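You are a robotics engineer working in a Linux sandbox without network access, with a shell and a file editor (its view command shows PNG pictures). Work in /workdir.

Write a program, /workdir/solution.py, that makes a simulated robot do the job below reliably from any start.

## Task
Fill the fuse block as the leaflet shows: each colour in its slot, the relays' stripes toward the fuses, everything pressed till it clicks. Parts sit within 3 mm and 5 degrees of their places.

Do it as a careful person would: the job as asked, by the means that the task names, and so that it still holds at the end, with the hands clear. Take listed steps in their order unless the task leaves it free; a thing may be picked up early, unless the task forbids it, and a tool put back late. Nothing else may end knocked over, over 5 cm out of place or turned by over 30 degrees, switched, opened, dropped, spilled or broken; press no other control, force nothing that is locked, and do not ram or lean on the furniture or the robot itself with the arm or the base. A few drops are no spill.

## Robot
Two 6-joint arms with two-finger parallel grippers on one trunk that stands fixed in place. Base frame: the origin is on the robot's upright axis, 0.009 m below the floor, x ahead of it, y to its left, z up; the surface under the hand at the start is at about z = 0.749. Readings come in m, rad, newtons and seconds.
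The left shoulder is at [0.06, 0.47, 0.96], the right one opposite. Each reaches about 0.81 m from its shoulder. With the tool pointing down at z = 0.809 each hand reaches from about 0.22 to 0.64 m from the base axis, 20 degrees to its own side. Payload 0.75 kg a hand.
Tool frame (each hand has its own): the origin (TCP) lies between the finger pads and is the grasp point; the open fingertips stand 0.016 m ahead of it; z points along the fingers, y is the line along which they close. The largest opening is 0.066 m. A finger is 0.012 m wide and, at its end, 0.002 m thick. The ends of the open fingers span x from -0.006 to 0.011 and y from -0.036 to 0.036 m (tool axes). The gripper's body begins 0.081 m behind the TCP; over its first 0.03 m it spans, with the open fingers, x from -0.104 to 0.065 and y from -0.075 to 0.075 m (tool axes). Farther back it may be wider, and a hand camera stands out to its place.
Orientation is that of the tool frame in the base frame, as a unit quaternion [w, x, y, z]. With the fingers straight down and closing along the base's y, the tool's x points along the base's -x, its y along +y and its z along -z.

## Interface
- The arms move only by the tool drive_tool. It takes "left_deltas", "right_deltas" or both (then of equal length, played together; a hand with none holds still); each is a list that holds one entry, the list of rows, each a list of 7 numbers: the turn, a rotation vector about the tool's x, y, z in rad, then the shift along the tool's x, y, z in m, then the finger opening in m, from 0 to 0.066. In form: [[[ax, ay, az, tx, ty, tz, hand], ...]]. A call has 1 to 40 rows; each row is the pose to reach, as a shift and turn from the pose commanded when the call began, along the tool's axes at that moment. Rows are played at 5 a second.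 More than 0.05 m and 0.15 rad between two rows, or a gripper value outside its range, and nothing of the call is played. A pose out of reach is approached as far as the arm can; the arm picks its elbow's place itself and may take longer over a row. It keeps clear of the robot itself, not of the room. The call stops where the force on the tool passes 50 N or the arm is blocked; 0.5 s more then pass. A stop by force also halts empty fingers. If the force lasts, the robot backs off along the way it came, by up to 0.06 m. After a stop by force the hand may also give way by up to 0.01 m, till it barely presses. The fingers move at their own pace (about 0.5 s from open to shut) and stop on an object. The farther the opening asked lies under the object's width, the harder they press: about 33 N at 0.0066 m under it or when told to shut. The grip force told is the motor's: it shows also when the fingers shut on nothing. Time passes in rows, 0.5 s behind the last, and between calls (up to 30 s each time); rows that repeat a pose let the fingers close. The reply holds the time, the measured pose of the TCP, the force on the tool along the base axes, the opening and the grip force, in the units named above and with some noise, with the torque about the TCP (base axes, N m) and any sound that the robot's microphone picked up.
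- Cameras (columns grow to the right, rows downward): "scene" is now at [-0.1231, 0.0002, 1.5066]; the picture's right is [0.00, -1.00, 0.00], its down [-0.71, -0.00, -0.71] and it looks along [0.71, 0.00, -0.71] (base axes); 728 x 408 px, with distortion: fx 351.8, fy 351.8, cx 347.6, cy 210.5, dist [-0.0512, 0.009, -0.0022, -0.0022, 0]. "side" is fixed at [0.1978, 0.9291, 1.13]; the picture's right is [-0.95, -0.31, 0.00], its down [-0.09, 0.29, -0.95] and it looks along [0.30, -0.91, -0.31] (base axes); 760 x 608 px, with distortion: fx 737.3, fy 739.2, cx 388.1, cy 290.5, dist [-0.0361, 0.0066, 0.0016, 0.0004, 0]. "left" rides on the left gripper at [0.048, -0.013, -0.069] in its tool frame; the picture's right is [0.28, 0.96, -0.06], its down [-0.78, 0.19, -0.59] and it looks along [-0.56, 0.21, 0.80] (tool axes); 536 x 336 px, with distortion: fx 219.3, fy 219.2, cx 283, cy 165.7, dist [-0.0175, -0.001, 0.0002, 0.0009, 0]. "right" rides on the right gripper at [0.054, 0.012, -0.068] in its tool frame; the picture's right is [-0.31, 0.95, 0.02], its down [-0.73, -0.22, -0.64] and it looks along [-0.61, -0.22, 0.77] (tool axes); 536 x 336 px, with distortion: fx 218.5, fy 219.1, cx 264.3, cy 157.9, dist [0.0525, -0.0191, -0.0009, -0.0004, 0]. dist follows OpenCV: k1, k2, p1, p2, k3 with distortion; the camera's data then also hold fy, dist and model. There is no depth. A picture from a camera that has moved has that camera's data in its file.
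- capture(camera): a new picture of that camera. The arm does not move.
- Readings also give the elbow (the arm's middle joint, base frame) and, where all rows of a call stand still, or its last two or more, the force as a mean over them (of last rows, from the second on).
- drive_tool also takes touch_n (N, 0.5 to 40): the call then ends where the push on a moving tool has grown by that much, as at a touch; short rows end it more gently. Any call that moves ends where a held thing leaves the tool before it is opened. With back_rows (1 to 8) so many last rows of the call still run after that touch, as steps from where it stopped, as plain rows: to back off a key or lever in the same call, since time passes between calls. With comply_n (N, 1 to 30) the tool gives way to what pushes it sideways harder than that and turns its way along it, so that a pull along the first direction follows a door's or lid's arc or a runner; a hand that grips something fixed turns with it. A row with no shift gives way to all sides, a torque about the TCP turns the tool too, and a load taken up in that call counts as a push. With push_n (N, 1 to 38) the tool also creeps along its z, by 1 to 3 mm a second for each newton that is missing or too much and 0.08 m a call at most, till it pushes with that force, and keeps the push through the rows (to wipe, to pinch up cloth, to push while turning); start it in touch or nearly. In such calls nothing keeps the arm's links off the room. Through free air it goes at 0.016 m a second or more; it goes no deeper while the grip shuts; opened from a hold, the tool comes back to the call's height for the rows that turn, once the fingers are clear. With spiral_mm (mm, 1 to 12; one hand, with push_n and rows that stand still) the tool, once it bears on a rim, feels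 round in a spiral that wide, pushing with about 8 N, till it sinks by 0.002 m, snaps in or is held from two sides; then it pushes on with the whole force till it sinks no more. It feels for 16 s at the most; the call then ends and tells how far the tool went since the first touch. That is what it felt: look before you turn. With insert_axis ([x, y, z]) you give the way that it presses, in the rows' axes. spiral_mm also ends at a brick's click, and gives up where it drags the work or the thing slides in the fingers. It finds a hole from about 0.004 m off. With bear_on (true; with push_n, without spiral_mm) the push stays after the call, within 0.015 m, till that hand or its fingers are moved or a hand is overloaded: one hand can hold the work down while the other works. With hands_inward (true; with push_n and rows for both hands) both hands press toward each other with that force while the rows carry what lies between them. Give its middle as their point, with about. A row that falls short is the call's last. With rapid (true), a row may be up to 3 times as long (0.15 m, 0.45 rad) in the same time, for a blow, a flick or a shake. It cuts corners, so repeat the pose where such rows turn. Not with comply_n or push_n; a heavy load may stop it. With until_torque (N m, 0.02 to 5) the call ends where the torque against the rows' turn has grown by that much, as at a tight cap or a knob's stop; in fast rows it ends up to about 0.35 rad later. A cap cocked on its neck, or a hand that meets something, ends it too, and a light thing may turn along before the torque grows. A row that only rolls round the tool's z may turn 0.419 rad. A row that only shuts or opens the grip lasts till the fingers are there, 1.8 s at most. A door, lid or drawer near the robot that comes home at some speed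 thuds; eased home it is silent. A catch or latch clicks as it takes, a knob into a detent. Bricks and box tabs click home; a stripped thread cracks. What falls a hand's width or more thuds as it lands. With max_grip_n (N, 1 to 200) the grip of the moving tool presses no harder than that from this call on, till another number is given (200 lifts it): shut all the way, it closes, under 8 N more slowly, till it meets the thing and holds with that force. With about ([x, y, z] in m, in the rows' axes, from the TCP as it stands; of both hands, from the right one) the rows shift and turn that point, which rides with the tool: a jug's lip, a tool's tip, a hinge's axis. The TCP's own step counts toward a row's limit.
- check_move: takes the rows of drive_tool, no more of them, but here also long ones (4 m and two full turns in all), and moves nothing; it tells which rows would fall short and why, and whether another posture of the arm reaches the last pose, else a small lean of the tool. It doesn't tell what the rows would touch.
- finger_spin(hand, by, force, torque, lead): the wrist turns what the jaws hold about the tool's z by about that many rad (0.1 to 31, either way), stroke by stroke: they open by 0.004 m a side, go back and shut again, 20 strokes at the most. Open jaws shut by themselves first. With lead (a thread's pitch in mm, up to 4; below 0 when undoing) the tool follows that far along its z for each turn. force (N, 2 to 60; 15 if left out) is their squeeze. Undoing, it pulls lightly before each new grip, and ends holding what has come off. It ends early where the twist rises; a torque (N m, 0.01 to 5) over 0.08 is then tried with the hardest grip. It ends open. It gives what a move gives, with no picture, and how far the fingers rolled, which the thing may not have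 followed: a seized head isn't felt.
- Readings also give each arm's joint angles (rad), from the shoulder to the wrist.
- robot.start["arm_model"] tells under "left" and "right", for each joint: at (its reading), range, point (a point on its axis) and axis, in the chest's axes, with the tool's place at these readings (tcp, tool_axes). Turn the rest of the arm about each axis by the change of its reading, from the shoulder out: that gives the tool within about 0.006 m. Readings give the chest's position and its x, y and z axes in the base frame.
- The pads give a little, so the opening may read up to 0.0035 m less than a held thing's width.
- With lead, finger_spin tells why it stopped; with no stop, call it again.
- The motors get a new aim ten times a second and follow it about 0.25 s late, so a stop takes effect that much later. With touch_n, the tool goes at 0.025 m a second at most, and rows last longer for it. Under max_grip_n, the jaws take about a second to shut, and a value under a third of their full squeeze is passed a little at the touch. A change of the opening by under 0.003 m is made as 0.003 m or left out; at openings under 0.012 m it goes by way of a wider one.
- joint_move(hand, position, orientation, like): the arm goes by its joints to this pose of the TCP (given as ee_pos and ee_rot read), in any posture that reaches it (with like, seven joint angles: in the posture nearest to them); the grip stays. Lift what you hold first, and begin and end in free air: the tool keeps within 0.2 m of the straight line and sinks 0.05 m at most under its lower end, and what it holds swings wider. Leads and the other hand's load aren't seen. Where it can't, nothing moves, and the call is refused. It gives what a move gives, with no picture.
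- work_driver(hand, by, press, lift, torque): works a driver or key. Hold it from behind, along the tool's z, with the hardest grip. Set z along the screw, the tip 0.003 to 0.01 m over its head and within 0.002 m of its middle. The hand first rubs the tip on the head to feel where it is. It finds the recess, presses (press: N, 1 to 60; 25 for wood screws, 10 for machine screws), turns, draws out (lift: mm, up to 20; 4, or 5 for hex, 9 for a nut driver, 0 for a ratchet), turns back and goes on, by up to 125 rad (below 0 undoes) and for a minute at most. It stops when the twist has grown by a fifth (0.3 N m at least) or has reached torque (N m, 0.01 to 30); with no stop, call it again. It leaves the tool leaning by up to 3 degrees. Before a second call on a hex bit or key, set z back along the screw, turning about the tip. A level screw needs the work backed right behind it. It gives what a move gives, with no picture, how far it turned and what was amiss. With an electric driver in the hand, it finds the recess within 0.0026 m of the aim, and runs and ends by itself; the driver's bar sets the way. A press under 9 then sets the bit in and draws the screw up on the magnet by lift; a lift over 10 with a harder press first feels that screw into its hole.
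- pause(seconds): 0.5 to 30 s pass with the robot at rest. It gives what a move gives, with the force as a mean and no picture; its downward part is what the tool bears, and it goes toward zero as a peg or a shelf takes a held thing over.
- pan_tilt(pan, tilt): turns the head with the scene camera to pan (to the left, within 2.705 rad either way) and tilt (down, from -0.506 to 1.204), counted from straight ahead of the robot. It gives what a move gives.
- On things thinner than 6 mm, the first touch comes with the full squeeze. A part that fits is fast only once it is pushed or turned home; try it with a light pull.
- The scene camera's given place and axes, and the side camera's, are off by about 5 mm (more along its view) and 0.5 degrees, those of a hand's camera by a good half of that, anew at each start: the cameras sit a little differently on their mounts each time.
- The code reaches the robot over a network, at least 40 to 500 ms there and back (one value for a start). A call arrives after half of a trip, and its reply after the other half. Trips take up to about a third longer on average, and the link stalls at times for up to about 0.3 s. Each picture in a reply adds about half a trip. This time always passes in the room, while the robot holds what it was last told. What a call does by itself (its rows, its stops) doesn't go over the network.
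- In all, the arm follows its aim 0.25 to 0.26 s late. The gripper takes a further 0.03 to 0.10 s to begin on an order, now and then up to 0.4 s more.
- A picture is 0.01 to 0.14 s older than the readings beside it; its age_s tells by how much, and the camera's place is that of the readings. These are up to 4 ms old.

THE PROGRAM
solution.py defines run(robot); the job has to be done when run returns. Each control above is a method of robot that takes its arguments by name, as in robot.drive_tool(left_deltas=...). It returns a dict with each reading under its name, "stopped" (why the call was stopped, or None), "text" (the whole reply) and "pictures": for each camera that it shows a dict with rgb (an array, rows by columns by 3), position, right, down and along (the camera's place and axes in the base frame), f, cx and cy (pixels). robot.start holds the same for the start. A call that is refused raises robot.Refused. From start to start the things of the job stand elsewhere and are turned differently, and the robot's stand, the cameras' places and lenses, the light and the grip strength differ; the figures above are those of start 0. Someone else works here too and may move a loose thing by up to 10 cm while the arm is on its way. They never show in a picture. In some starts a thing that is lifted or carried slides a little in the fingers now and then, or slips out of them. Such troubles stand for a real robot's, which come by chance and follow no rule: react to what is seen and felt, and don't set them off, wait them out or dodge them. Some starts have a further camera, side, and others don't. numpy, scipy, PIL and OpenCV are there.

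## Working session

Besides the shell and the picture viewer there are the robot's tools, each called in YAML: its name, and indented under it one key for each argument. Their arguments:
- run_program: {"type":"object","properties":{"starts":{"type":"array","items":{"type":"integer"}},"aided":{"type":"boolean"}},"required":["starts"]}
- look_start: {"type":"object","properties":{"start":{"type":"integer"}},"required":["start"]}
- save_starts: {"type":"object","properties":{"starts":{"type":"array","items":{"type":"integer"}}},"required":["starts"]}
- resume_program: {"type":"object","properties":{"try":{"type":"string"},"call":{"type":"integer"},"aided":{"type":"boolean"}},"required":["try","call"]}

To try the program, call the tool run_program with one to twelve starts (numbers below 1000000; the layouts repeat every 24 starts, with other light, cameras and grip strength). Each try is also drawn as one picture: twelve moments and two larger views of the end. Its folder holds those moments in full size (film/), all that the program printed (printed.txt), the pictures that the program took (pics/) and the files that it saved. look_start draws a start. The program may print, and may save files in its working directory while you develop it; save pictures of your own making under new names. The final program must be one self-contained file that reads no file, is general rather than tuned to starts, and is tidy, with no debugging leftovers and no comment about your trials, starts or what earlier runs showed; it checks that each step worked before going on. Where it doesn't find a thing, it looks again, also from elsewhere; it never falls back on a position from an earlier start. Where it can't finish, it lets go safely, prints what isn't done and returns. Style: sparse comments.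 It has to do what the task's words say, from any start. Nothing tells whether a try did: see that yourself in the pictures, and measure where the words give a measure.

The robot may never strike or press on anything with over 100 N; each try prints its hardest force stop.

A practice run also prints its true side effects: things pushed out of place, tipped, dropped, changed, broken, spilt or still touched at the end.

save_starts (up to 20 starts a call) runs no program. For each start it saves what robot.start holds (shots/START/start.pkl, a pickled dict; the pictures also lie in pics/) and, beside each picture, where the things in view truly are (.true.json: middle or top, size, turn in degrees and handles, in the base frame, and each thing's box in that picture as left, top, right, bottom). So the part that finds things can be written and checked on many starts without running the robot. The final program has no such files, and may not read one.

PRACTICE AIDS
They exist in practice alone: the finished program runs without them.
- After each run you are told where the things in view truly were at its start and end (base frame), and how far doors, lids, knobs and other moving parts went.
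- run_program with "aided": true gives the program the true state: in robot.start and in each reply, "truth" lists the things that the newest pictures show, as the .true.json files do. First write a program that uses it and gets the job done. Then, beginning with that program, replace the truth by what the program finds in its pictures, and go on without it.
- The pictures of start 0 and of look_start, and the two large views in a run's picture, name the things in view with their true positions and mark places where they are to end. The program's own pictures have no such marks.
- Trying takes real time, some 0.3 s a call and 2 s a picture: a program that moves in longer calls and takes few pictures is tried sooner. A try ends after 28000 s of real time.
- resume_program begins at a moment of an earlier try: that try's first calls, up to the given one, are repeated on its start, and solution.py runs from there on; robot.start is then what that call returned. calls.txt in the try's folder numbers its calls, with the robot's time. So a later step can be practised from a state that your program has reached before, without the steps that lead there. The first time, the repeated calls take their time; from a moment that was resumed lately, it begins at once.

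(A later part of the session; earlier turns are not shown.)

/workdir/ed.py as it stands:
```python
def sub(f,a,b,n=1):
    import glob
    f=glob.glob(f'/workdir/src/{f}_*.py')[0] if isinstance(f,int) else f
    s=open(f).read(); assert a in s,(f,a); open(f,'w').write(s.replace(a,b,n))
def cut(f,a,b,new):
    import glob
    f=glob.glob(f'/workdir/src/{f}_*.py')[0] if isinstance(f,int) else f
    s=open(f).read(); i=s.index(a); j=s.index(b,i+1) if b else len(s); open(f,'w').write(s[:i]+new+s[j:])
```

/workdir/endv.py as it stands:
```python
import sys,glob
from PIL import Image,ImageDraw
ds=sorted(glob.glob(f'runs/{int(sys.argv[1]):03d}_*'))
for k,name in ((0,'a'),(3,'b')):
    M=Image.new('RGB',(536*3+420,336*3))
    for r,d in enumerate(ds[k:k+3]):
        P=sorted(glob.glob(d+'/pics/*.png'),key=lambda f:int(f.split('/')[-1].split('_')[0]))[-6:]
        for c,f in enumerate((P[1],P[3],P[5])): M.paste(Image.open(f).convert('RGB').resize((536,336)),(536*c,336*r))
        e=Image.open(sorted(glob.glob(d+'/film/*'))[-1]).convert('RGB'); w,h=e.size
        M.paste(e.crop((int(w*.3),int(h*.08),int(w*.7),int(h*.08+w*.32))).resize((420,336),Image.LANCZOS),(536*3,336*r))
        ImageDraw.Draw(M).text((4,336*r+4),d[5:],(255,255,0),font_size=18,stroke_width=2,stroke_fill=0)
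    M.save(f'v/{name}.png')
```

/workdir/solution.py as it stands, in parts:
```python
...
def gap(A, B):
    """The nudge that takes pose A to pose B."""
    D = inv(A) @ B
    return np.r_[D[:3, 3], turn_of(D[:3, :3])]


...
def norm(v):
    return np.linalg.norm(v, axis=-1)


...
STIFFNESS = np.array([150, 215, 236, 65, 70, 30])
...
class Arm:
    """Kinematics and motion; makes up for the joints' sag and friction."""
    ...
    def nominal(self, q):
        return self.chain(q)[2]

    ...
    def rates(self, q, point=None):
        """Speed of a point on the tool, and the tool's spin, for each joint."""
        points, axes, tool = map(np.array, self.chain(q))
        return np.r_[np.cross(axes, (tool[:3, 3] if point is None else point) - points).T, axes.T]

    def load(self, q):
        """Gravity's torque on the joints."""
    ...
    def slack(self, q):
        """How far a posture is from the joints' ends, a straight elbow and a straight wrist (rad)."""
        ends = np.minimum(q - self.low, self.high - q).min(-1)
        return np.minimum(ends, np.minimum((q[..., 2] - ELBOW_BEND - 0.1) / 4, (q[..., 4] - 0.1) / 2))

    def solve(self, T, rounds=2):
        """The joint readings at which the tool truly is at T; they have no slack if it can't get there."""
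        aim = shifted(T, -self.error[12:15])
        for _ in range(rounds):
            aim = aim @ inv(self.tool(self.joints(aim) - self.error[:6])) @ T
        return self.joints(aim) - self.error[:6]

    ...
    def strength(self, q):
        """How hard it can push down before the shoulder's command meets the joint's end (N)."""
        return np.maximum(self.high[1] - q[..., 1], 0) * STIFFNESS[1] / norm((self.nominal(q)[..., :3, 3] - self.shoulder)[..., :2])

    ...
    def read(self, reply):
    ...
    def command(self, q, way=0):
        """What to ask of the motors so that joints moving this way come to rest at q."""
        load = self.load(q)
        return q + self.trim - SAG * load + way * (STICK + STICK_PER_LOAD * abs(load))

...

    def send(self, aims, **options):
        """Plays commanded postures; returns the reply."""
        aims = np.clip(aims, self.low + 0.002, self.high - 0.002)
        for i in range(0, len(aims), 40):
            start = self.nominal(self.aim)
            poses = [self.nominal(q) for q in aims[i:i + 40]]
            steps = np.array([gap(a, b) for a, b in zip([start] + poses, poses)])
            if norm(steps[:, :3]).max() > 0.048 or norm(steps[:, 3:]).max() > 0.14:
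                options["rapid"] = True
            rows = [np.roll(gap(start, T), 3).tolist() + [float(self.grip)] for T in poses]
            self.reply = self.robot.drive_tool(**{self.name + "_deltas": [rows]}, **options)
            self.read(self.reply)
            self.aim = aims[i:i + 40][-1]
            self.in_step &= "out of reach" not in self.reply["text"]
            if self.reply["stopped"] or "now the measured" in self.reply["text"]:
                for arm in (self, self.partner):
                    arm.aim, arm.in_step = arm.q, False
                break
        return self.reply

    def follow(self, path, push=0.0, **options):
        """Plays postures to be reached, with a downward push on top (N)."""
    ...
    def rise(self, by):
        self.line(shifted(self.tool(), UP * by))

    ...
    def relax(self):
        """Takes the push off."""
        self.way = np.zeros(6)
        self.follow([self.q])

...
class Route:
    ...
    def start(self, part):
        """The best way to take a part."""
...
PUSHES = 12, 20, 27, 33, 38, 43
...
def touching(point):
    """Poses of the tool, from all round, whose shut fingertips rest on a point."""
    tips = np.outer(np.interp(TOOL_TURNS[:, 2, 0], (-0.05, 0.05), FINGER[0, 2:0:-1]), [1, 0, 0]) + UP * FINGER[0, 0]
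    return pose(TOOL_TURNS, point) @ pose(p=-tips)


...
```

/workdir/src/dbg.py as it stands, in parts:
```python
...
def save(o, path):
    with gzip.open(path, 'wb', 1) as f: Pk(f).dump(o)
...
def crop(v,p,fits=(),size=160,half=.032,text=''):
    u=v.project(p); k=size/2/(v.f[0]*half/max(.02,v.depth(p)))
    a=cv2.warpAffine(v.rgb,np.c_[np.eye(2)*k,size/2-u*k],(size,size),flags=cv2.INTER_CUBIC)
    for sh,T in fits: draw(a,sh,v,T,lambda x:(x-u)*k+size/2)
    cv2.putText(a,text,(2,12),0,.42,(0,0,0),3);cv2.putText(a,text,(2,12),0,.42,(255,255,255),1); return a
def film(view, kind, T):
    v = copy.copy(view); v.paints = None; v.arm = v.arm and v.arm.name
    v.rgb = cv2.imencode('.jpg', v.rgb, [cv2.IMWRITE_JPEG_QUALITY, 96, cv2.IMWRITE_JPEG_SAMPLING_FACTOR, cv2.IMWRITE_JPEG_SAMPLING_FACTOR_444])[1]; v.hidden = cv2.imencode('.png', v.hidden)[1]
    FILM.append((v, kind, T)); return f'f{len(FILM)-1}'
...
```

```bash
cd /workdir && python3 - <<'E'
from ed import *
sub(20,'''    def send(self, aims, **options):
        """Plays commanded postures; returns the reply."""
        aims = np.clip(aims, self.low + 0.002, self.high - 0.002)
''','''    def bridge(self, aims):
        """Commanded postures with more put in where the step would be too long for a row."""
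        knots = list(zip([self.aim, *aims], aims))
        steps = np.array([gap(self.nominal(a), self.nominal(b)) for a, b in knots])
        extra = np.maximum(norm(steps[:, :3]) / 0.13, norm(steps[:, 3:]) / 0.4).astype(int)
        return np.concatenate([np.linspace(a, b, n + 2)[1:] for (a, b), n in zip(knots, extra)])

    def send(self, aims, **options):
        """Plays commanded postures; returns the reply."""
        aims = self.bridge(np.clip(aims, self.low + 0.002, self.high - 0.002))
''')
E
python3 final.py old/clean_v48.py; diff old/clean_v47.py old/clean_v48.py
cat > t.py <<'E'
exec(open('old/clean_v48.py').read())
import pickle
class F: start=pickle.load(open('shots/22/start.pkl','rb'))
arm=Arm(F,'right'); rng=np.random.default_rng(0); worst=np.zeros(2); raw=[]
for p in [np.array([.617,-.007,.802])]+list(rng.uniform([.4,-.25,.79],[.63,.2,.82],(40,3))):
    Q=arm.solve(touching(p)); Q=Q[arm.slack(Q)>0.01]
    for q in Q[::3]:
        arm.aim=np.clip(arm.command(q)-min(43,arm.strength(q))*arm.rates(q)[2]/STIFFNESS,arm.low+.002,arm.high-.002)
        goal=np.array([arm.command(q)]); raw.append(norm(gap(arm.nominal(arm.aim),arm.nominal(goal[0]))[:3]))
        K=[arm.aim,*arm.bridge(goal)]; assert np.array_equal(K[-1],goal[0])
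        S=np.array([gap(arm.nominal(a),arm.nominal(b)) for a,b in zip(K,K[1:])]); worst=np.maximum(worst,[norm(S[:,:3]).max(),norm(S[:,3:]).max()])
print(len(raw),'longest single step before',max(raw),'share over 0.15:',np.mean(np.array(raw)>.15),'after',worst)
arm.aim=Q[0]; P=np.linspace(Q[0],Q[0]+.1,7); print('short rows untouched',np.array_equal(arm.bridge(P),P))
E
python3 t.py
cp old/clean_v48.py solution.py; cat >> solution.py <<'E'


def run(robot):
    import pickle
    class F: start = pickle.load(open('/workdir/shots/22/start.pkl', 'rb'))
    arm = Arm(F, 'right'); arm.partner = Arm(F, 'left'); arm.robot = robot
    arm.read(robot.start); arm.grip = 0.0; arm.aim = arm.command(arm.q); arm.clicked = False
    for force in PUSHES[1:]:
        r = arm.follow([arm.q] * 2, force)
        print(force, r['right_contact_force'], r['stopped'], arm.clicked, 'step back', norm(gap(arm.nominal(arm.aim), arm.nominal(arm.command(arm.q)))[:3]))
    arm.bridge = lambda aims: aims
    try: arm.relax(); print('old way accepted')
    except robot.Refused as e: print('old way refused:', e)
    del arm.bridge
    arm.relax(); print('relaxed', arm.reply['right_contact_force'], arm.reply['right_ee_pos'], arm.reply['stopped'])
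    arm.rise(0.03); print('risen', arm.reply['right_contact_force'], arm.reply['right_ee_pos'], arm.reply['stopped'])
E
```

```text
once: ['run']
attrs never read: set()
unused tamp {'cost'}
2321 lines; longest 132
538a539,545
>     def bridge(self, aims):
>         """Commanded postures with more put in where the step would be too long for a row."""
>         knots = list(zip([self.aim, *aims], aims))
>         steps = np.array([gap(self.nominal(a), self.nominal(b)) for a, b in knots])
>         extra = np.maximum(norm(steps[:, :3]) / 0.13, norm(steps[:, 3:]) / 0.4).astype(int)
>         return np.concatenate([np.linspace(a, b, n + 2)[1:] for (a, b), n in zip(knots, extra)])
> 
541c548
<         aims = np.clip(aims, self.low + 0.002, self.high - 0.002)
---
>         aims = self.bridge(np.clip(aims, self.low + 0.002, self.high - 0.002))
1340 longest single step before 0.16145069557088998 share over 0.15: 0.008955223880597015 after [0.12996924 0.30378104]
short rows untouched True
```

resume_program:
  try: "runs/062_start2006"
  call: 167

```text
start 2006: the program ran to its end; ended at 361 s after 8 calls; force stops 1, the hardest at 50 N; side effects: none; picture: runs/063_start2006/film.png
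truly, at the start (base frame, m): fuse block middle [0.578, -0.075, 0.766], turned -89.0 degrees; cube relay middle [0.679, -0.412, 0.746], turned 129.0 degrees; cube relay middle [0.541, -0.333, 0.76], turned 149.0 degrees; cube relay middle [0.537, -0.278, 0.76], turned -86.0 degrees; cube relay middle [0.671, -0.332, 0.746], turned 52.0 degrees; cube relay middle [0.474, -0.304, 0.754], turned -65.0 degrees; flasher can middle [0.405, -0.233, 0.747], turned -3.0 degrees; blade fuse middle [0.712, 0.216, 0.736], turned 180.0 degrees; blade fuse middle [0.687, 0.354, 0.736], turned 100.0 degrees; blade fuse middle [0.459, 0.39, 0.736], turned 86.0 degrees; blade fuse middle [0.731, 0.282, 0.736], turned -135.0 degrees; blade fuse middle [0.365, 0.016, 0.736], turned -55.0 degrees; blade fuse middle [0.481, 0.109, 0.739], turned -9.0 degrees; blade fuse middle [0.526, 0.214, 0.759], turned -84.0 degrees; blade fuse middle [0.57, 0.219, 0.759], turned -84.0 degrees; blade fuse middle [0.544, 0.411, 0.736], turned 162.0 degrees
truly, at the end (base frame, m): fuse block middle [0.578, -0.075, 0.766], turned -89.0 degrees; cube relay middle [0.679, -0.412, 0.746], turned 129.0 degrees; cube relay middle [0.617, -0.007, 0.789], turned -88.0 degrees; cube relay middle [0.537, -0.278, 0.76], turned -86.0 degrees; cube relay middle [0.671, -0.332, 0.746], turned 52.0 degrees; cube relay middle [0.474, -0.304, 0.754], turned 96.0 degrees; flasher can middle [0.621, -0.187, 0.793], turned -89.0 degrees; blade fuse middle [0.712, 0.216, 0.736], turned 180.0 degrees; blade fuse middle [0.687, 0.354, 0.736], turned 100.0 degrees; blade fuse middle [0.459, 0.39, 0.736], turned 86.0 degrees; blade fuse middle [0.731, 0.282, 0.736], turned -135.0 degrees; blade fuse middle [0.365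, 0.016, 0.736], turned -55.0 degrees; blade fuse middle [0.481, 0.109, 0.739], turned -9.0 degrees; blade fuse middle [0.526, 0.214, 0.759], turned -84.0 degrees; blade fuse middle [0.57, 0.219, 0.759], turned -84.0 degrees; blade fuse middle [0.544, 0.411, 0.736], turned 162.0 degrees
20 [-8.3, -7.8, 24.9] None False step back 0.06955550924950854
27 [-7.2, -8.1, 31.0] None True step back 0.09301908462032053
33 [-13.3, -13.4, 40.7] None True step back 0.11731602238823902
38 [-14.8, -14.5, 45.1] None True step back 0.13440623096985482
43 [-2.9, -3.0, 2.3] stopped in row 2 (right hand): the force on the tool passed its limit at 50 N (the readings are from after the stop); the commanded pose is now the measured one True step back 0.02525186366103179
old way accepted
relaxed [-0.6, -0.5, -3.7] [0.6087, -0.0024, 0.8416] None
risen [4.8, 4.7, -2.9] [0.612, 0.0021, 0.8943] None
```

```bash
cd /workdir && cp old/clean_v48.py solution.py && md5sum solution.py && tail -4 solution.py
```

```text
58f019a0c4de5b2cffbc177b125d9bc0  solution.py
    job.attempt(job.rig.use, None)
    for seat in job.open_seats():
        print(f"Not done: the {SOCKETS[seat].name} in row {seat // 6 + 1}, place {seat % 6 + 1}.")
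    print(f"{len(job.rig.seated)} of {len(SEATS)} parts are seated.")
```

```bash
cd /workdir && cmp solution.py old/clean_v48.py && grep -c -E "pickle|note\(" solution.py
```

```text
0
```

run_program:
  starts: [2013,2014,2015,2016,2017,2030]

```text
start 2013: the program ran to its end; ended at 1578 s after 856 calls; force stops 0; side effects: none; picture: runs/064_start2013/film.png
truly, at the start (base frame, m): fuse block middle [0.468, 0.054, 0.769], turned -107.0 degrees; cube relay middle [0.4, -0.143, 0.757], turned 93.0 degrees; cube relay middle [0.454, -0.21, 0.763], turned 39.0 degrees; cube relay middle [0.462, -0.156, 0.763], turned 40.0 degrees; cube relay middle [0.404, -0.323, 0.749], turned 149.0 degrees; cube relay middle [0.302, -0.219, 0.749], turned -1.0 degrees; flasher can middle [0.623, -0.163, 0.75], turned -118.0 degrees; blade fuse middle [0.674, 0.43, 0.739], turned 165.0 degrees; blade fuse middle [0.289, 0.107, 0.739], turned -104.0 degrees; blade fuse middle [0.36, 0.271, 0.739], turned -75.0 degrees; blade fuse middle [0.508, 0.508, 0.739], turned -164.0 degrees; blade fuse middle [0.496, 0.245, 0.742], turned -3.0 degrees; blade fuse middle [0.292, 0.38, 0.739], turned 45.0 degrees; blade fuse middle [0.493, 0.339, 0.762], turned -98.0 degrees; blade fuse middle [0.536, 0.333, 0.762], turned -98.0 degrees; blade fuse middle [0.546, 0.433, 0.742], turned 115.0 degrees
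truly, at the end (base frame, m): fuse block middle [0.467, 0.054, 0.769], turned -107.0 degrees; cube relay middle [0.512, 0.064, 0.792], turned -107.0 degrees; cube relay middle [0.486, -0.022, 0.793], turned -107.0 degrees; cube relay middle [0.539, 0.15, 0.793], turned -108.0 degrees; cube relay middle [0.499, 0.02, 0.793], turned -107.0 degrees; cube relay middle [0.525, 0.107, 0.792], turned -108.0 degrees; flasher can middle [0.473, -0.065, 0.796], turned -106.0 degrees; blade fuse middle [0.421, 0.045, 0.79], turned 73.0 degrees; blade fuse middle [0.482, 0.12, 0.79], turned 73.0 degrees; blade fuse middle [0.408, 0.002, 0.79], turned 73.0 degrees; blade fuse middle [0.434, 0.088, 0.79], turned 73.0 degrees; blade fuse middle [0.447, 0.131, 0.79], turned 73.0 degrees; blade fuse middle [0.429, -0.052, 0.79], turned 73.0 degrees; blade fuse middle [0.455, 0.034, 0.79], turned 73.0 degrees; blade fuse middle [0.442, -0.009, 0.79], turned 73.0 degrees; blade fuse middle [0.46, 0.174, 0.79], turned 73.0 degrees
18 of 18 parts are seated.

start 2014: the program ran to its end; ended at 1581 s after 918 calls; force stops 0; side effects: none; picture: runs/064_start2014/film.png
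truly, at the start (base frame, m): fuse block middle [0.569, 0.017, 0.779], turned -97.0 degrees; cube relay middle [0.446, -0.262, 0.767], turned 65.0 degrees; cube relay middle [0.554, -0.258, 0.773], turned 113.0 degrees; cube relay middle [0.535, -0.186, 0.773], turned 121.0 degrees; cube relay middle [0.518, -0.359, 0.759], turned 152.0 degrees; cube relay middle [0.645, -0.301, 0.759], turned -51.0 degrees; flasher can middle [0.6, -0.383, 0.76], turned 14.0 degrees; blade fuse middle [0.55, 0.409, 0.749], turned 102.0 degrees; blade fuse middle [0.301, 0.158, 0.749], turned 157.0 degrees; blade fuse middle [0.679, 0.21, 0.753], turned 115.0 degrees; blade fuse middle [0.399, 0.425, 0.749], turned 68.0 degrees; blade fuse middle [0.458, 0.045, 0.749], turned -19.0 degrees; blade fuse middle [0.484, 0.248, 0.749], turned 70.0 degrees; blade fuse middle [0.575, 0.307, 0.772], turned -88.0 degrees; blade fuse middle [0.619, 0.308, 0.772], turned -88.0 degrees; blade fuse middle [0.643, 0.45, 0.749], turned -140.0 degrees
truly, at the end (base frame, m): fuse block middle [0.568, 0.017, 0.779], turned -97.0 degrees; cube relay middle [0.61, 0.035, 0.803], turned -98.0 degrees; cube relay middle [0.615, 0.079, 0.804], turned -97.0 degrees; cube relay middle [0.605, -0.01, 0.803], turned -97.0 degrees; cube relay middle [0.621, 0.124, 0.803], turned -96.0 degrees; cube relay middle [0.6, -0.055, 0.803], turned -98.0 degrees; flasher can middle [0.594, -0.099, 0.806], turned -95.0 degrees; blade fuse middle [0.524, 0.0, 0.8], turned 83.0 degrees; blade fuse middle [0.57, 0.085, 0.8], turned 83.0 degrees; blade fuse middle [0.518, -0.045, 0.8], turned 83.0 degrees; blade fuse middle [0.529, 0.045, 0.8], turned 83.0 degrees; blade fuse middle [0.554, -0.05, 0.8], turned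 83.0 degrees; blade fuse middle [0.549, -0.094, 0.8], turned 83.0 degrees; blade fuse middle [0.54, 0.134, 0.8], turned -97.0 degrees; blade fuse middle [0.534, 0.089, 0.8], turned -97.0 degrees; blade fuse middle [0.559, -0.004, 0.8], turned 83.0 degrees
A step failed: the fingers did not get down round the part
18 of 18 parts are seated.

start 2015: the program ran to its end; ended at 1833 s after 958 calls; force stops 0; side effects: none; picture: runs/064_start2015/film.png
truly, at the start (base frame, m): fuse block middle [0.564, 0.026, 0.782], turned -93.0 degrees; cube relay middle [0.629, -0.364, 0.762], turned 114.0 degrees; cube relay middle [0.559, -0.255, 0.777], turned 37.0 degrees; cube relay middle [0.555, -0.2, 0.777], turned -34.0 degrees; cube relay middle [0.666, -0.283, 0.767], turned 25.0 degrees; cube relay middle [0.502, -0.293, 0.77], turned 19.0 degrees; flasher can middle [0.447, -0.28, 0.763], turned -160.0 degrees; blade fuse middle [0.66, 0.33, 0.753], turned -20.0 degrees; blade fuse middle [0.386, 0.113, 0.753], turned 47.0 degrees; blade fuse middle [0.349, 0.268, 0.753], turned 130.0 degrees; blade fuse middle [0.515, 0.436, 0.753], turned -156.0 degrees; blade fuse middle [0.363, 0.374, 0.753], turned 105.0 degrees; blade fuse middle [0.425, 0.425, 0.753], turned 84.0 degrees; blade fuse middle [0.48, 0.287, 0.775], turned -80.0 degrees; blade fuse middle [0.524, 0.295, 0.775], turned -80.0 degrees; blade fuse middle [0.567, 0.422, 0.753], turned -100.0 degrees
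truly, at the end (base frame, m): fuse block middle [0.561, 0.028, 0.782], turned -93.0 degrees; cube relay middle [0.599, 0.004, 0.806], turned -93.0 degrees; cube relay middle [0.597, -0.041, 0.806], turned -92.0 degrees; cube relay middle [0.602, 0.049, 0.806], turned -93.0 degrees; cube relay middle [0.606, 0.139, 0.806], turned -93.0 degrees; cube relay middle [0.604, 0.094, 0.807], turned -92.0 degrees; flasher can middle [0.595, -0.086, 0.809], turned -93.0 degrees; blade fuse middle [0.518, 0.008, 0.804], turned 87.0 degrees; blade fuse middle [0.549, -0.084, 0.803], turned 87.0 degrees; blade fuse middle [0.515, -0.037, 0.803], turned 87.0 degrees; blade fuse middle [0.554, 0.007, 0.803], turned 87.0 degrees; blade fuse middle [0.551, -0.039, 0.803], turned 87.0 degrees; blade fuse middle [0.558, 0.096, 0.803], turned 87.0 degrees; blade fuse middle [0.52, 0.053, 0.803], turned -93.0 degrees; blade fuse middle [0.522, 0.098, 0.803], turned 87.0 degrees; blade fuse middle [0.524, 0.143, 0.803], turned 87.0 degrees
18 of 18 parts are seated.

start 2016: the program ran to its end; ended at 1563 s after 820 calls; force stops 1, the hardest at 50 N; side effects: none; picture: runs/064_start2016/film.png
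truly, at the start (base frame, m): fuse block middle [0.497, 0.038, 0.783], turned -88.0 degrees; cube relay middle [0.457, -0.374, 0.763], turned 73.0 degrees; cube relay middle [0.469, 0.372, 0.777], turned 151.0 degrees; cube relay middle [0.478, 0.318, 0.777], turned 45.0 degrees; cube relay middle [0.377, -0.257, 0.763], turned 149.0 degrees; cube relay middle [0.53, -0.125, 0.765], turned -82.0 degrees; flasher can middle [0.652, -0.326, 0.764], turned 25.0 degrees; blade fuse middle [0.515, 0.453, 0.753], turned 159.0 degrees; blade fuse middle [0.351, 0.414, 0.753], turned 6.0 degrees; blade fuse middle [0.681, 0.342, 0.753], turned 148.0 degrees; blade fuse middle [0.403, 0.205, 0.757], turned 85.0 degrees; blade fuse middle [0.387, 0.043, 0.753], turned -170.0 degrees; blade fuse middle [0.543, 0.214, 0.753], turned 173.0 degrees; blade fuse middle [0.517, -0.293, 0.776], turned -92.0 degrees; blade fuse middle [0.49, -0.285, 0.774], turned 99.0 degrees; blade fuse middle [0.709, 0.283, 0.753], turned 21.0 degrees
truly, at the end (base frame, m): fuse block middle [0.503, 0.045, 0.783], turned -87.0 degrees; cube relay middle [0.536, 0.159, 0.807], turned -86.0 degrees; cube relay middle [0.539, 0.114, 0.807], turned -87.0 degrees; cube relay middle [0.541, 0.069, 0.807], turned -86.0 degrees; cube relay middle [0.544, 0.024, 0.807], turned -88.0 degrees; cube relay middle [0.546, -0.021, 0.807], turned -87.0 degrees; flasher can middle [0.549, -0.066, 0.81], turned -85.0 degrees; blade fuse middle [0.491, 0.157, 0.804], turned 93.0 degrees; blade fuse middle [0.493, 0.112, 0.804], turned 93.0 degrees; blade fuse middle [0.495, 0.067, 0.804], turned 93.0 degrees; blade fuse middle [0.459, 0.065, 0.804], turned 93.0 degrees; blade fuse middle [0.457, 0.11, 0.804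], turned 93.0 degrees; blade fuse middle [0.503, -0.068, 0.804], turned 93.0 degrees; blade fuse middle [0.498, 0.022, 0.804], turned -87.0 degrees; blade fuse middle [0.5, -0.023, 0.804], turned 93.0 degrees; blade fuse middle [0.455, 0.155, 0.804], turned 93.0 degrees
A step failed: stopped in row 4 (right hand): the force on the tool passed its limit at 50 N (the readings are from after the stop); the commanded pose is now the measured one
18 of 18 parts are seated.

start 2017: the program ran to its end; ended at 1305 s after 813 calls; force stops 0; side effects: none; picture: runs/064_start2017/film.png
truly, at the start (base frame, m): fuse block middle [0.467, 0.027, 0.767], turned -108.0 degrees; cube relay middle [0.511, -0.395, 0.747], turned -164.0 degrees; cube relay middle [0.511, -0.243, 0.761], turned -80.0 degrees; cube relay middle [0.51, -0.188, 0.761], turned -92.0 degrees; cube relay middle [0.564, -0.387, 0.747], turned 154.0 degrees; cube relay middle [0.616, -0.222, 0.751], turned 30.0 degrees; flasher can middle [0.389, -0.256, 0.748], turned -34.0 degrees; blade fuse middle [0.585, 0.481, 0.737], turned -50.0 degrees; blade fuse middle [0.407, 0.294, 0.737], turned 160.0 degrees; blade fuse middle [0.676, 0.413, 0.737], turned -153.0 degrees; blade fuse middle [0.483, 0.399, 0.739], turned -24.0 degrees; blade fuse middle [0.59, 0.417, 0.737], turned 100.0 degrees; blade fuse middle [0.73, 0.351, 0.737], turned -156.0 degrees; blade fuse middle [0.533, 0.336, 0.76], turned -157.0 degrees; blade fuse middle [0.556, 0.293, 0.76], turned -91.0 degrees; blade fuse middle [0.512, 0.461, 0.737], turned 58.0 degrees
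truly, at the end (base frame, m): fuse block middle [0.464, 0.027, 0.767], turned -108.0 degrees; cube relay middle [0.537, 0.122, 0.79], turned -109.0 degrees; cube relay middle [0.523, 0.079, 0.791], turned -108.0 degrees; cube relay middle [0.509, 0.036, 0.791], turned -107.0 degrees; cube relay middle [0.496, -0.007, 0.791], turned -108.0 degrees; cube relay middle [0.482, -0.05, 0.791], turned -108.0 degrees; flasher can middle [0.468, -0.092, 0.794], turned -108.0 degrees; blade fuse middle [0.418, 0.019, 0.788], turned 72.0 degrees; blade fuse middle [0.48, 0.093, 0.788], turned 72.0 degrees; blade fuse middle [0.404, -0.024, 0.788], turned 72.0 degrees; blade fuse middle [0.459, 0.147, 0.788], turned 72.0 degrees; blade fuse middle [0.445, 0.104, 0.788], turned 72.0 degrees; blade fuse middle [0.424, -0.078, 0.788], turned 72.0 degrees; blade fuse middle [0.452, 0.008, 0.788], turned 72.0 degrees; blade fuse middle [0.438, -0.035, 0.788], turned -108.0 degrees; blade fuse middle [0.431, 0.062, 0.788], turned 72.0 degrees
A step failed: the part is not where it was seen
18 of 18 parts are seated.

start 2030: the program ran to its end; ended at 1765 s after 1005 calls; force stops 0; side effects: none; picture: runs/064_start2030/film.png
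truly, at the start (base frame, m): fuse block middle [0.579, -0.075, 0.766], turned -89.0 degrees; cube relay middle [0.679, -0.411, 0.746], turned 129.0 degrees; cube relay middle [0.541, -0.333, 0.76], turned 149.0 degrees; cube relay middle [0.537, -0.278, 0.76], turned -86.0 degrees; cube relay middle [0.671, -0.332, 0.746], turned 52.0 degrees; cube relay middle [0.474, -0.304, 0.754], turned -78.0 degrees; flasher can middle [0.405, -0.233, 0.747], turned -3.0 degrees; blade fuse middle [0.712, 0.216, 0.736], turned 180.0 degrees; blade fuse middle [0.687, 0.354, 0.736], turned 100.0 degrees; blade fuse middle [0.459, 0.39, 0.736], turned 86.0 degrees; blade fuse middle [0.731, 0.282, 0.736], turned -135.0 degrees; blade fuse middle [0.365, 0.017, 0.736], turned -55.0 degrees; blade fuse middle [0.481, 0.117, 0.739], turned 4.0 degrees; blade fuse middle [0.526, 0.214, 0.759], turned -84.0 degrees; blade fuse middle [0.57, 0.219, 0.759], turned -84.0 degrees; blade fuse middle [0.544, 0.411, 0.736], turned 162.0 degrees
truly, at the end (base frame, m): fuse block middle [0.57, -0.08, 0.766], turned -88.0 degrees; cube relay middle [0.605, 0.034, 0.79], turned -88.0 degrees; cube relay middle [0.607, -0.011, 0.79], turned -88.0 degrees; cube relay middle [0.609, -0.056, 0.79], turned -88.0 degrees; cube relay middle [0.61, -0.101, 0.79], turned -88.0 degrees; cube relay middle [0.613, -0.146, 0.789], turned -88.0 degrees; flasher can middle [0.615, -0.191, 0.793], turned -88.0 degrees; blade fuse middle [0.529, -0.105, 0.787], turned 92.0 degrees; blade fuse middle [0.569, -0.193, 0.787], turned 92.0 degrees; blade fuse middle [0.563, -0.058, 0.787], turned 92.0 degrees; blade fuse middle [0.527, -0.06, 0.787], turned 92.0 degrees; blade fuse middle [0.567, -0.148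, 0.787], turned 92.0 degrees; blade fuse middle [0.561, -0.013, 0.787], turned 92.0 degrees; blade fuse middle [0.523, 0.031, 0.787], turned -88.0 degrees; blade fuse middle [0.525, -0.014, 0.787], turned -88.0 degrees; blade fuse middle [0.565, -0.103, 0.787], turned 92.0 degrees
A step failed: the relay does not stand in its seat
18 of 18 parts are seated.
```

```bash
cd /workdir && cmp solution.py old/clean_v48.py; python3 endv.py 64; python3 - <<'E'
from PIL import Image,ImageDraw
import os
S=[s for s in (2002,2008,2010,2011,2012) if os.path.exists(f'runs/062_start{s}/film.png')]; print(S)
M=Image.new('RGB',(640*3,400*2))
for i,s in enumerate(S):
    e=Image.open(f'runs/062_start{s}/film.png').convert('RGB').crop((960+90,415,960+234,505)).resize((640,400),Image.LANCZOS)
    ImageDraw.Draw(e).text((4,4),str(s),(255,255,0),font_size=18,stroke_width=2,stroke_fill=0); M.paste(e,(640*(i%3),400*(i//3)))
M.save('v/c.png')
E
```

```text
[2002, 2008, 2010, 2011, 2012]
```

View /workdir/v/a.png

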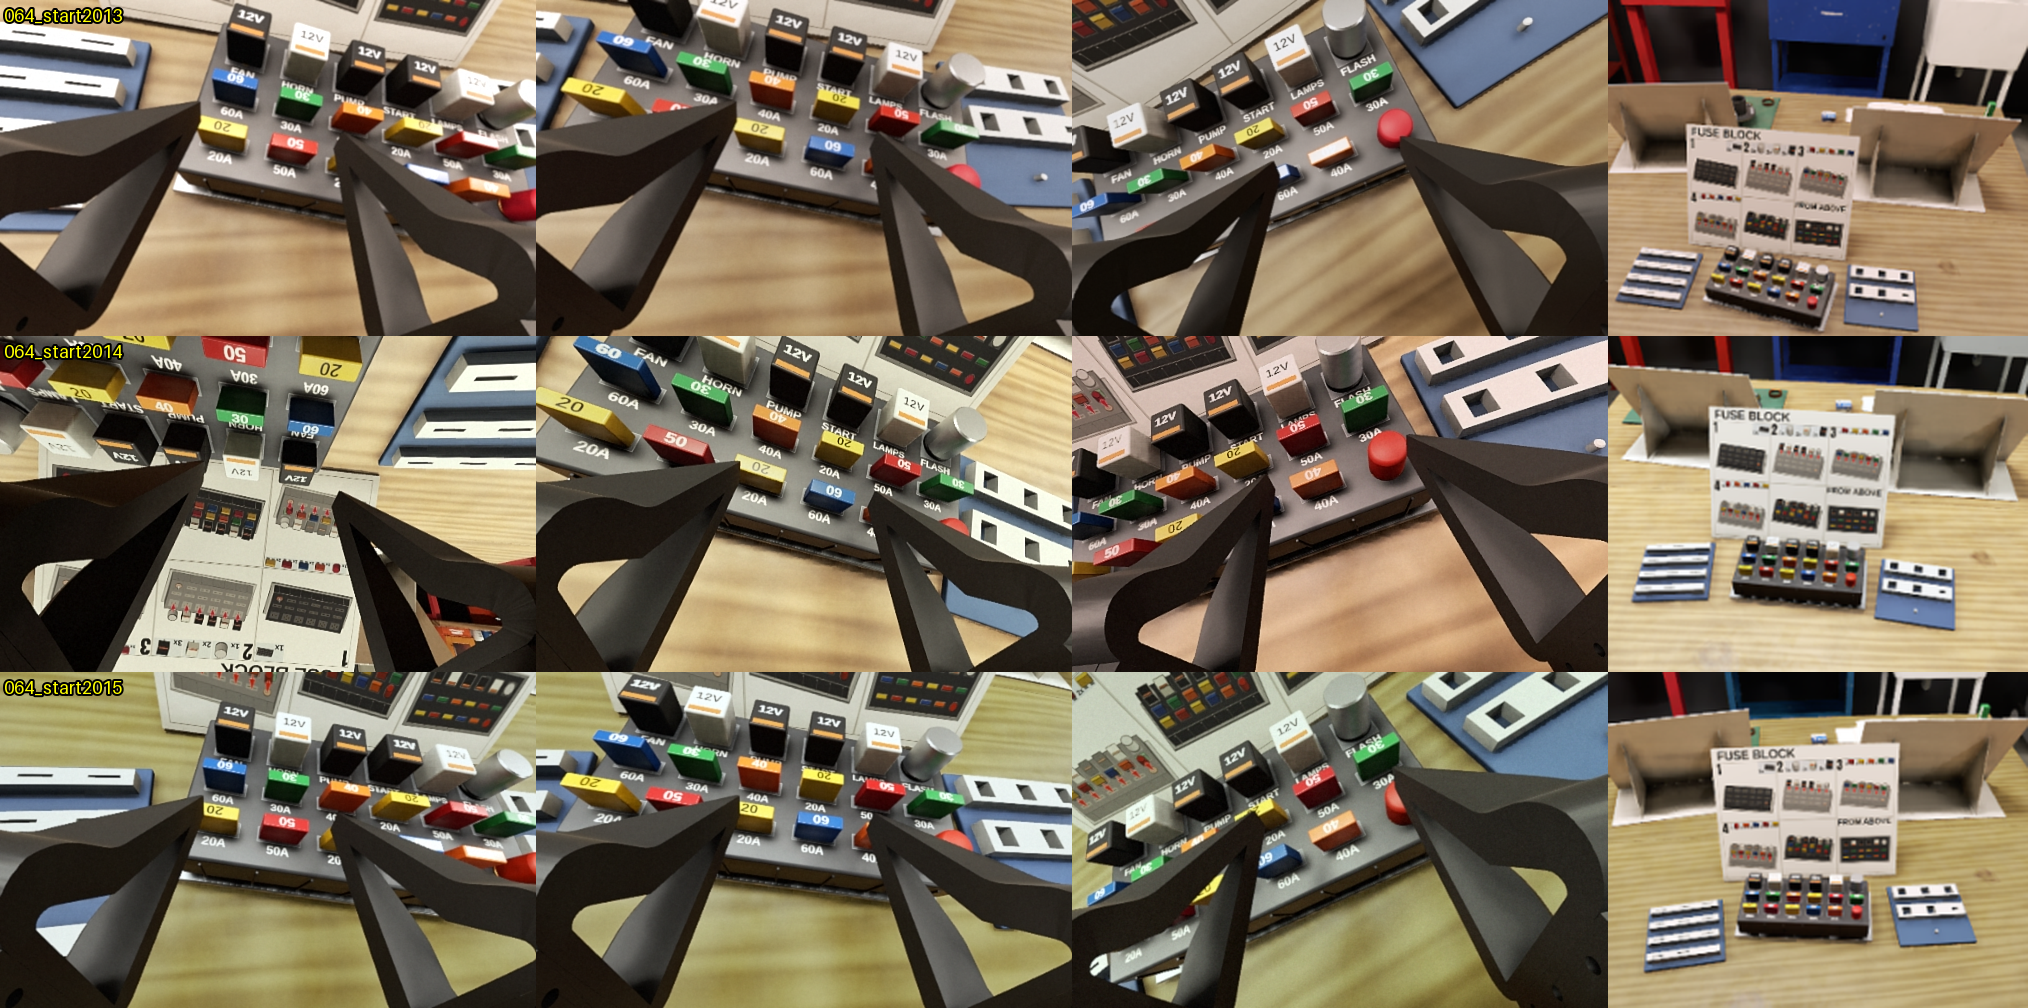

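View /workdir/v/b.png

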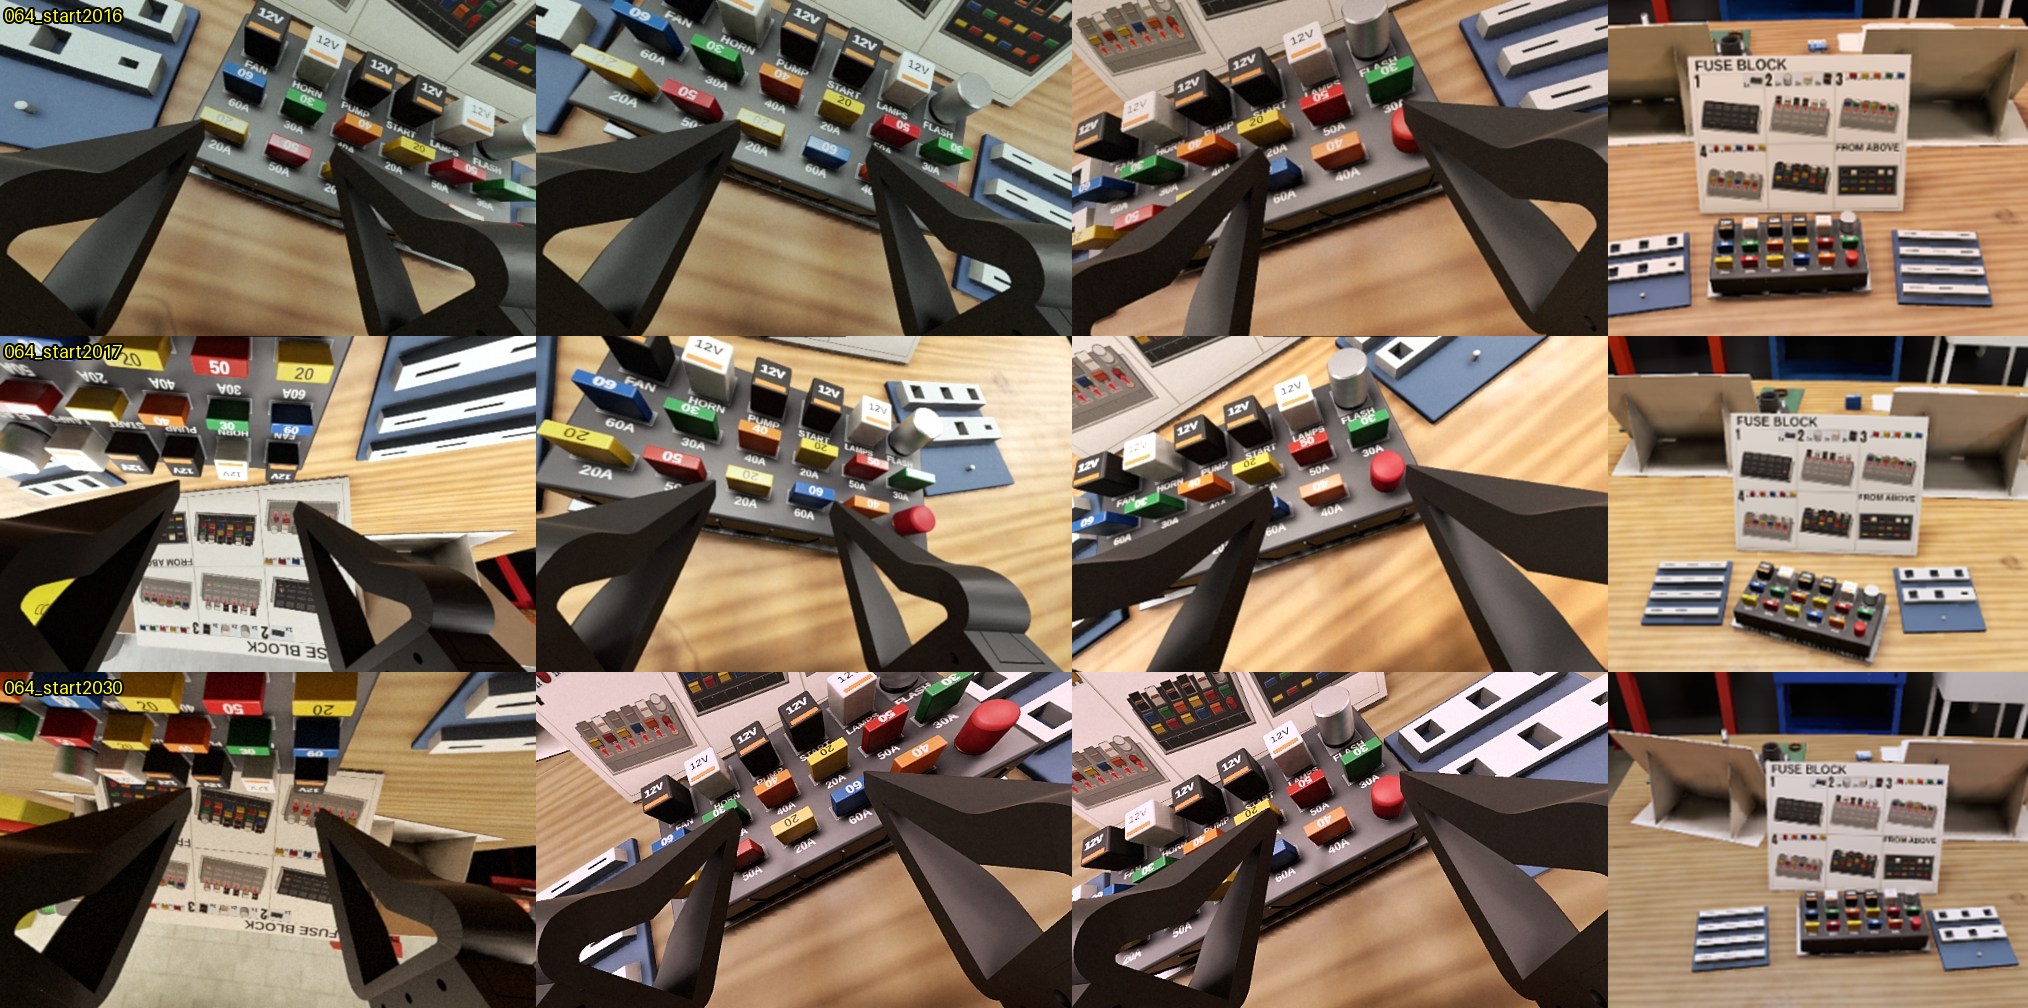

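View /workdir/v/c.png

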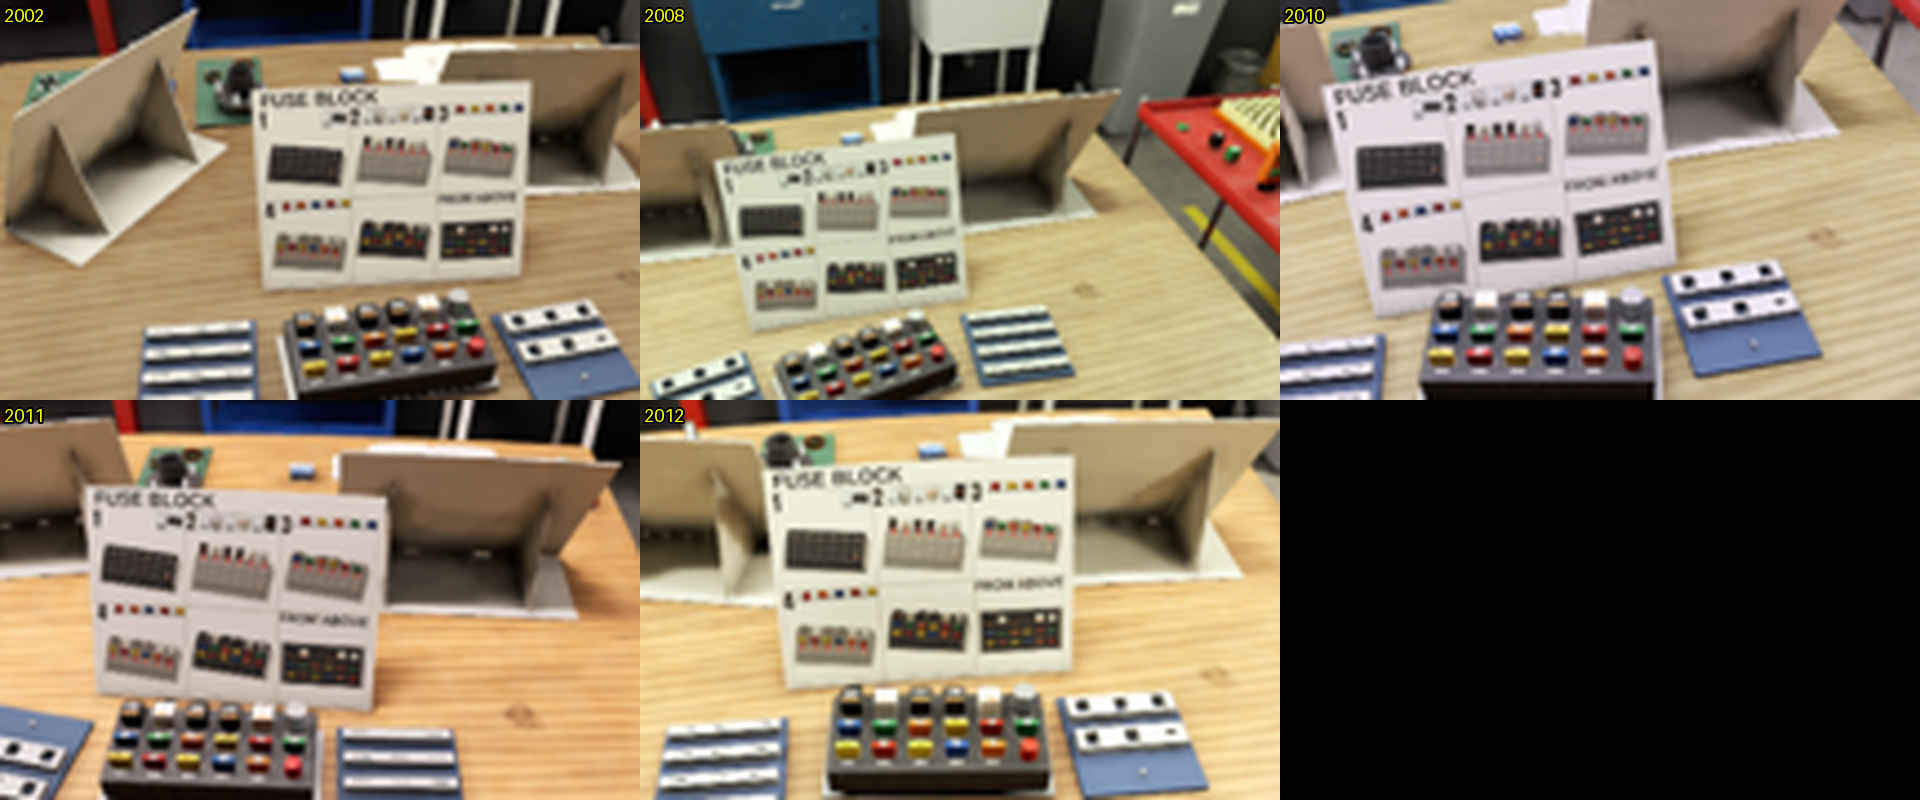

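```bash
cd /workdir && md5sum solution.py old/clean_v48.py && wc -l solution.py && python3 -m py_compile solution.py && grep -nE "open\(|pickle|imread|imwrite|truth|np\.load|\.save\(" solution.py; ls; nproc; uptime
```

```text
58f019a0c4de5b2cffbc177b125d9bc0  solution.py
58f019a0c4de5b2cffbc177b125d9bc0  old/clean_v48.py
2320 solution.py
__pycache__
cache
clean.py
cm.py
e1.py
e2.py
e3.py
e4.py
e5.py
e6.py
e7.py
e8.py
ed.py
endv.py
final.py
fv.py
lib.py
lib0.py
mk.sh
mont.py
nt.sh
o1.txt
odd.sh
old
pics
pv.py
rep.sh
runs
shots
sm.py
solution.py
src
st.py
start0
state0.py
t.py
t1.py
t10.py
t11.py
t12.py
t13.py
t14.py
t15.py
t16.py
t17.py
t18.py
t19.py
t2.py
t20.py
t21.py
t22.py
t23.py
t24.py
t25.py
t26.py
t27.py
t28.py
t29.py
t3.py
t30.py
t31.py
t32.py
t33.py
t34.py
t35.py
t36.py
t37.py
t38.py
t39.py
t4.py
t40.py
t41.py
t42.py
t43.py
t44.py
t45.py
t46.py
t47.py
t48.py
t49.py
t5.py
t50.py
t51.py
t52.py
t53.py
t54.py
t55.py
t56.py
t57.py
t58.py
t59.py
t6.py
t60.py
t61.py
t62.py
t63.py
t64.py
t65.py
t66.py
t67.py
t68.py
t69.py
t7.py
t70.py
t71.py
t72.py
t73.py
t74.py
t75.py
t76.py
t77.py
t8.py
t80.py
t81.py
t82.py
t83.py
t9.py
tv.py
v
x1.py
x2.py
xh.py
2
 16:18:44 up  1:13,  0 users,  load average: 0.01, 0.07, 0.23
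```

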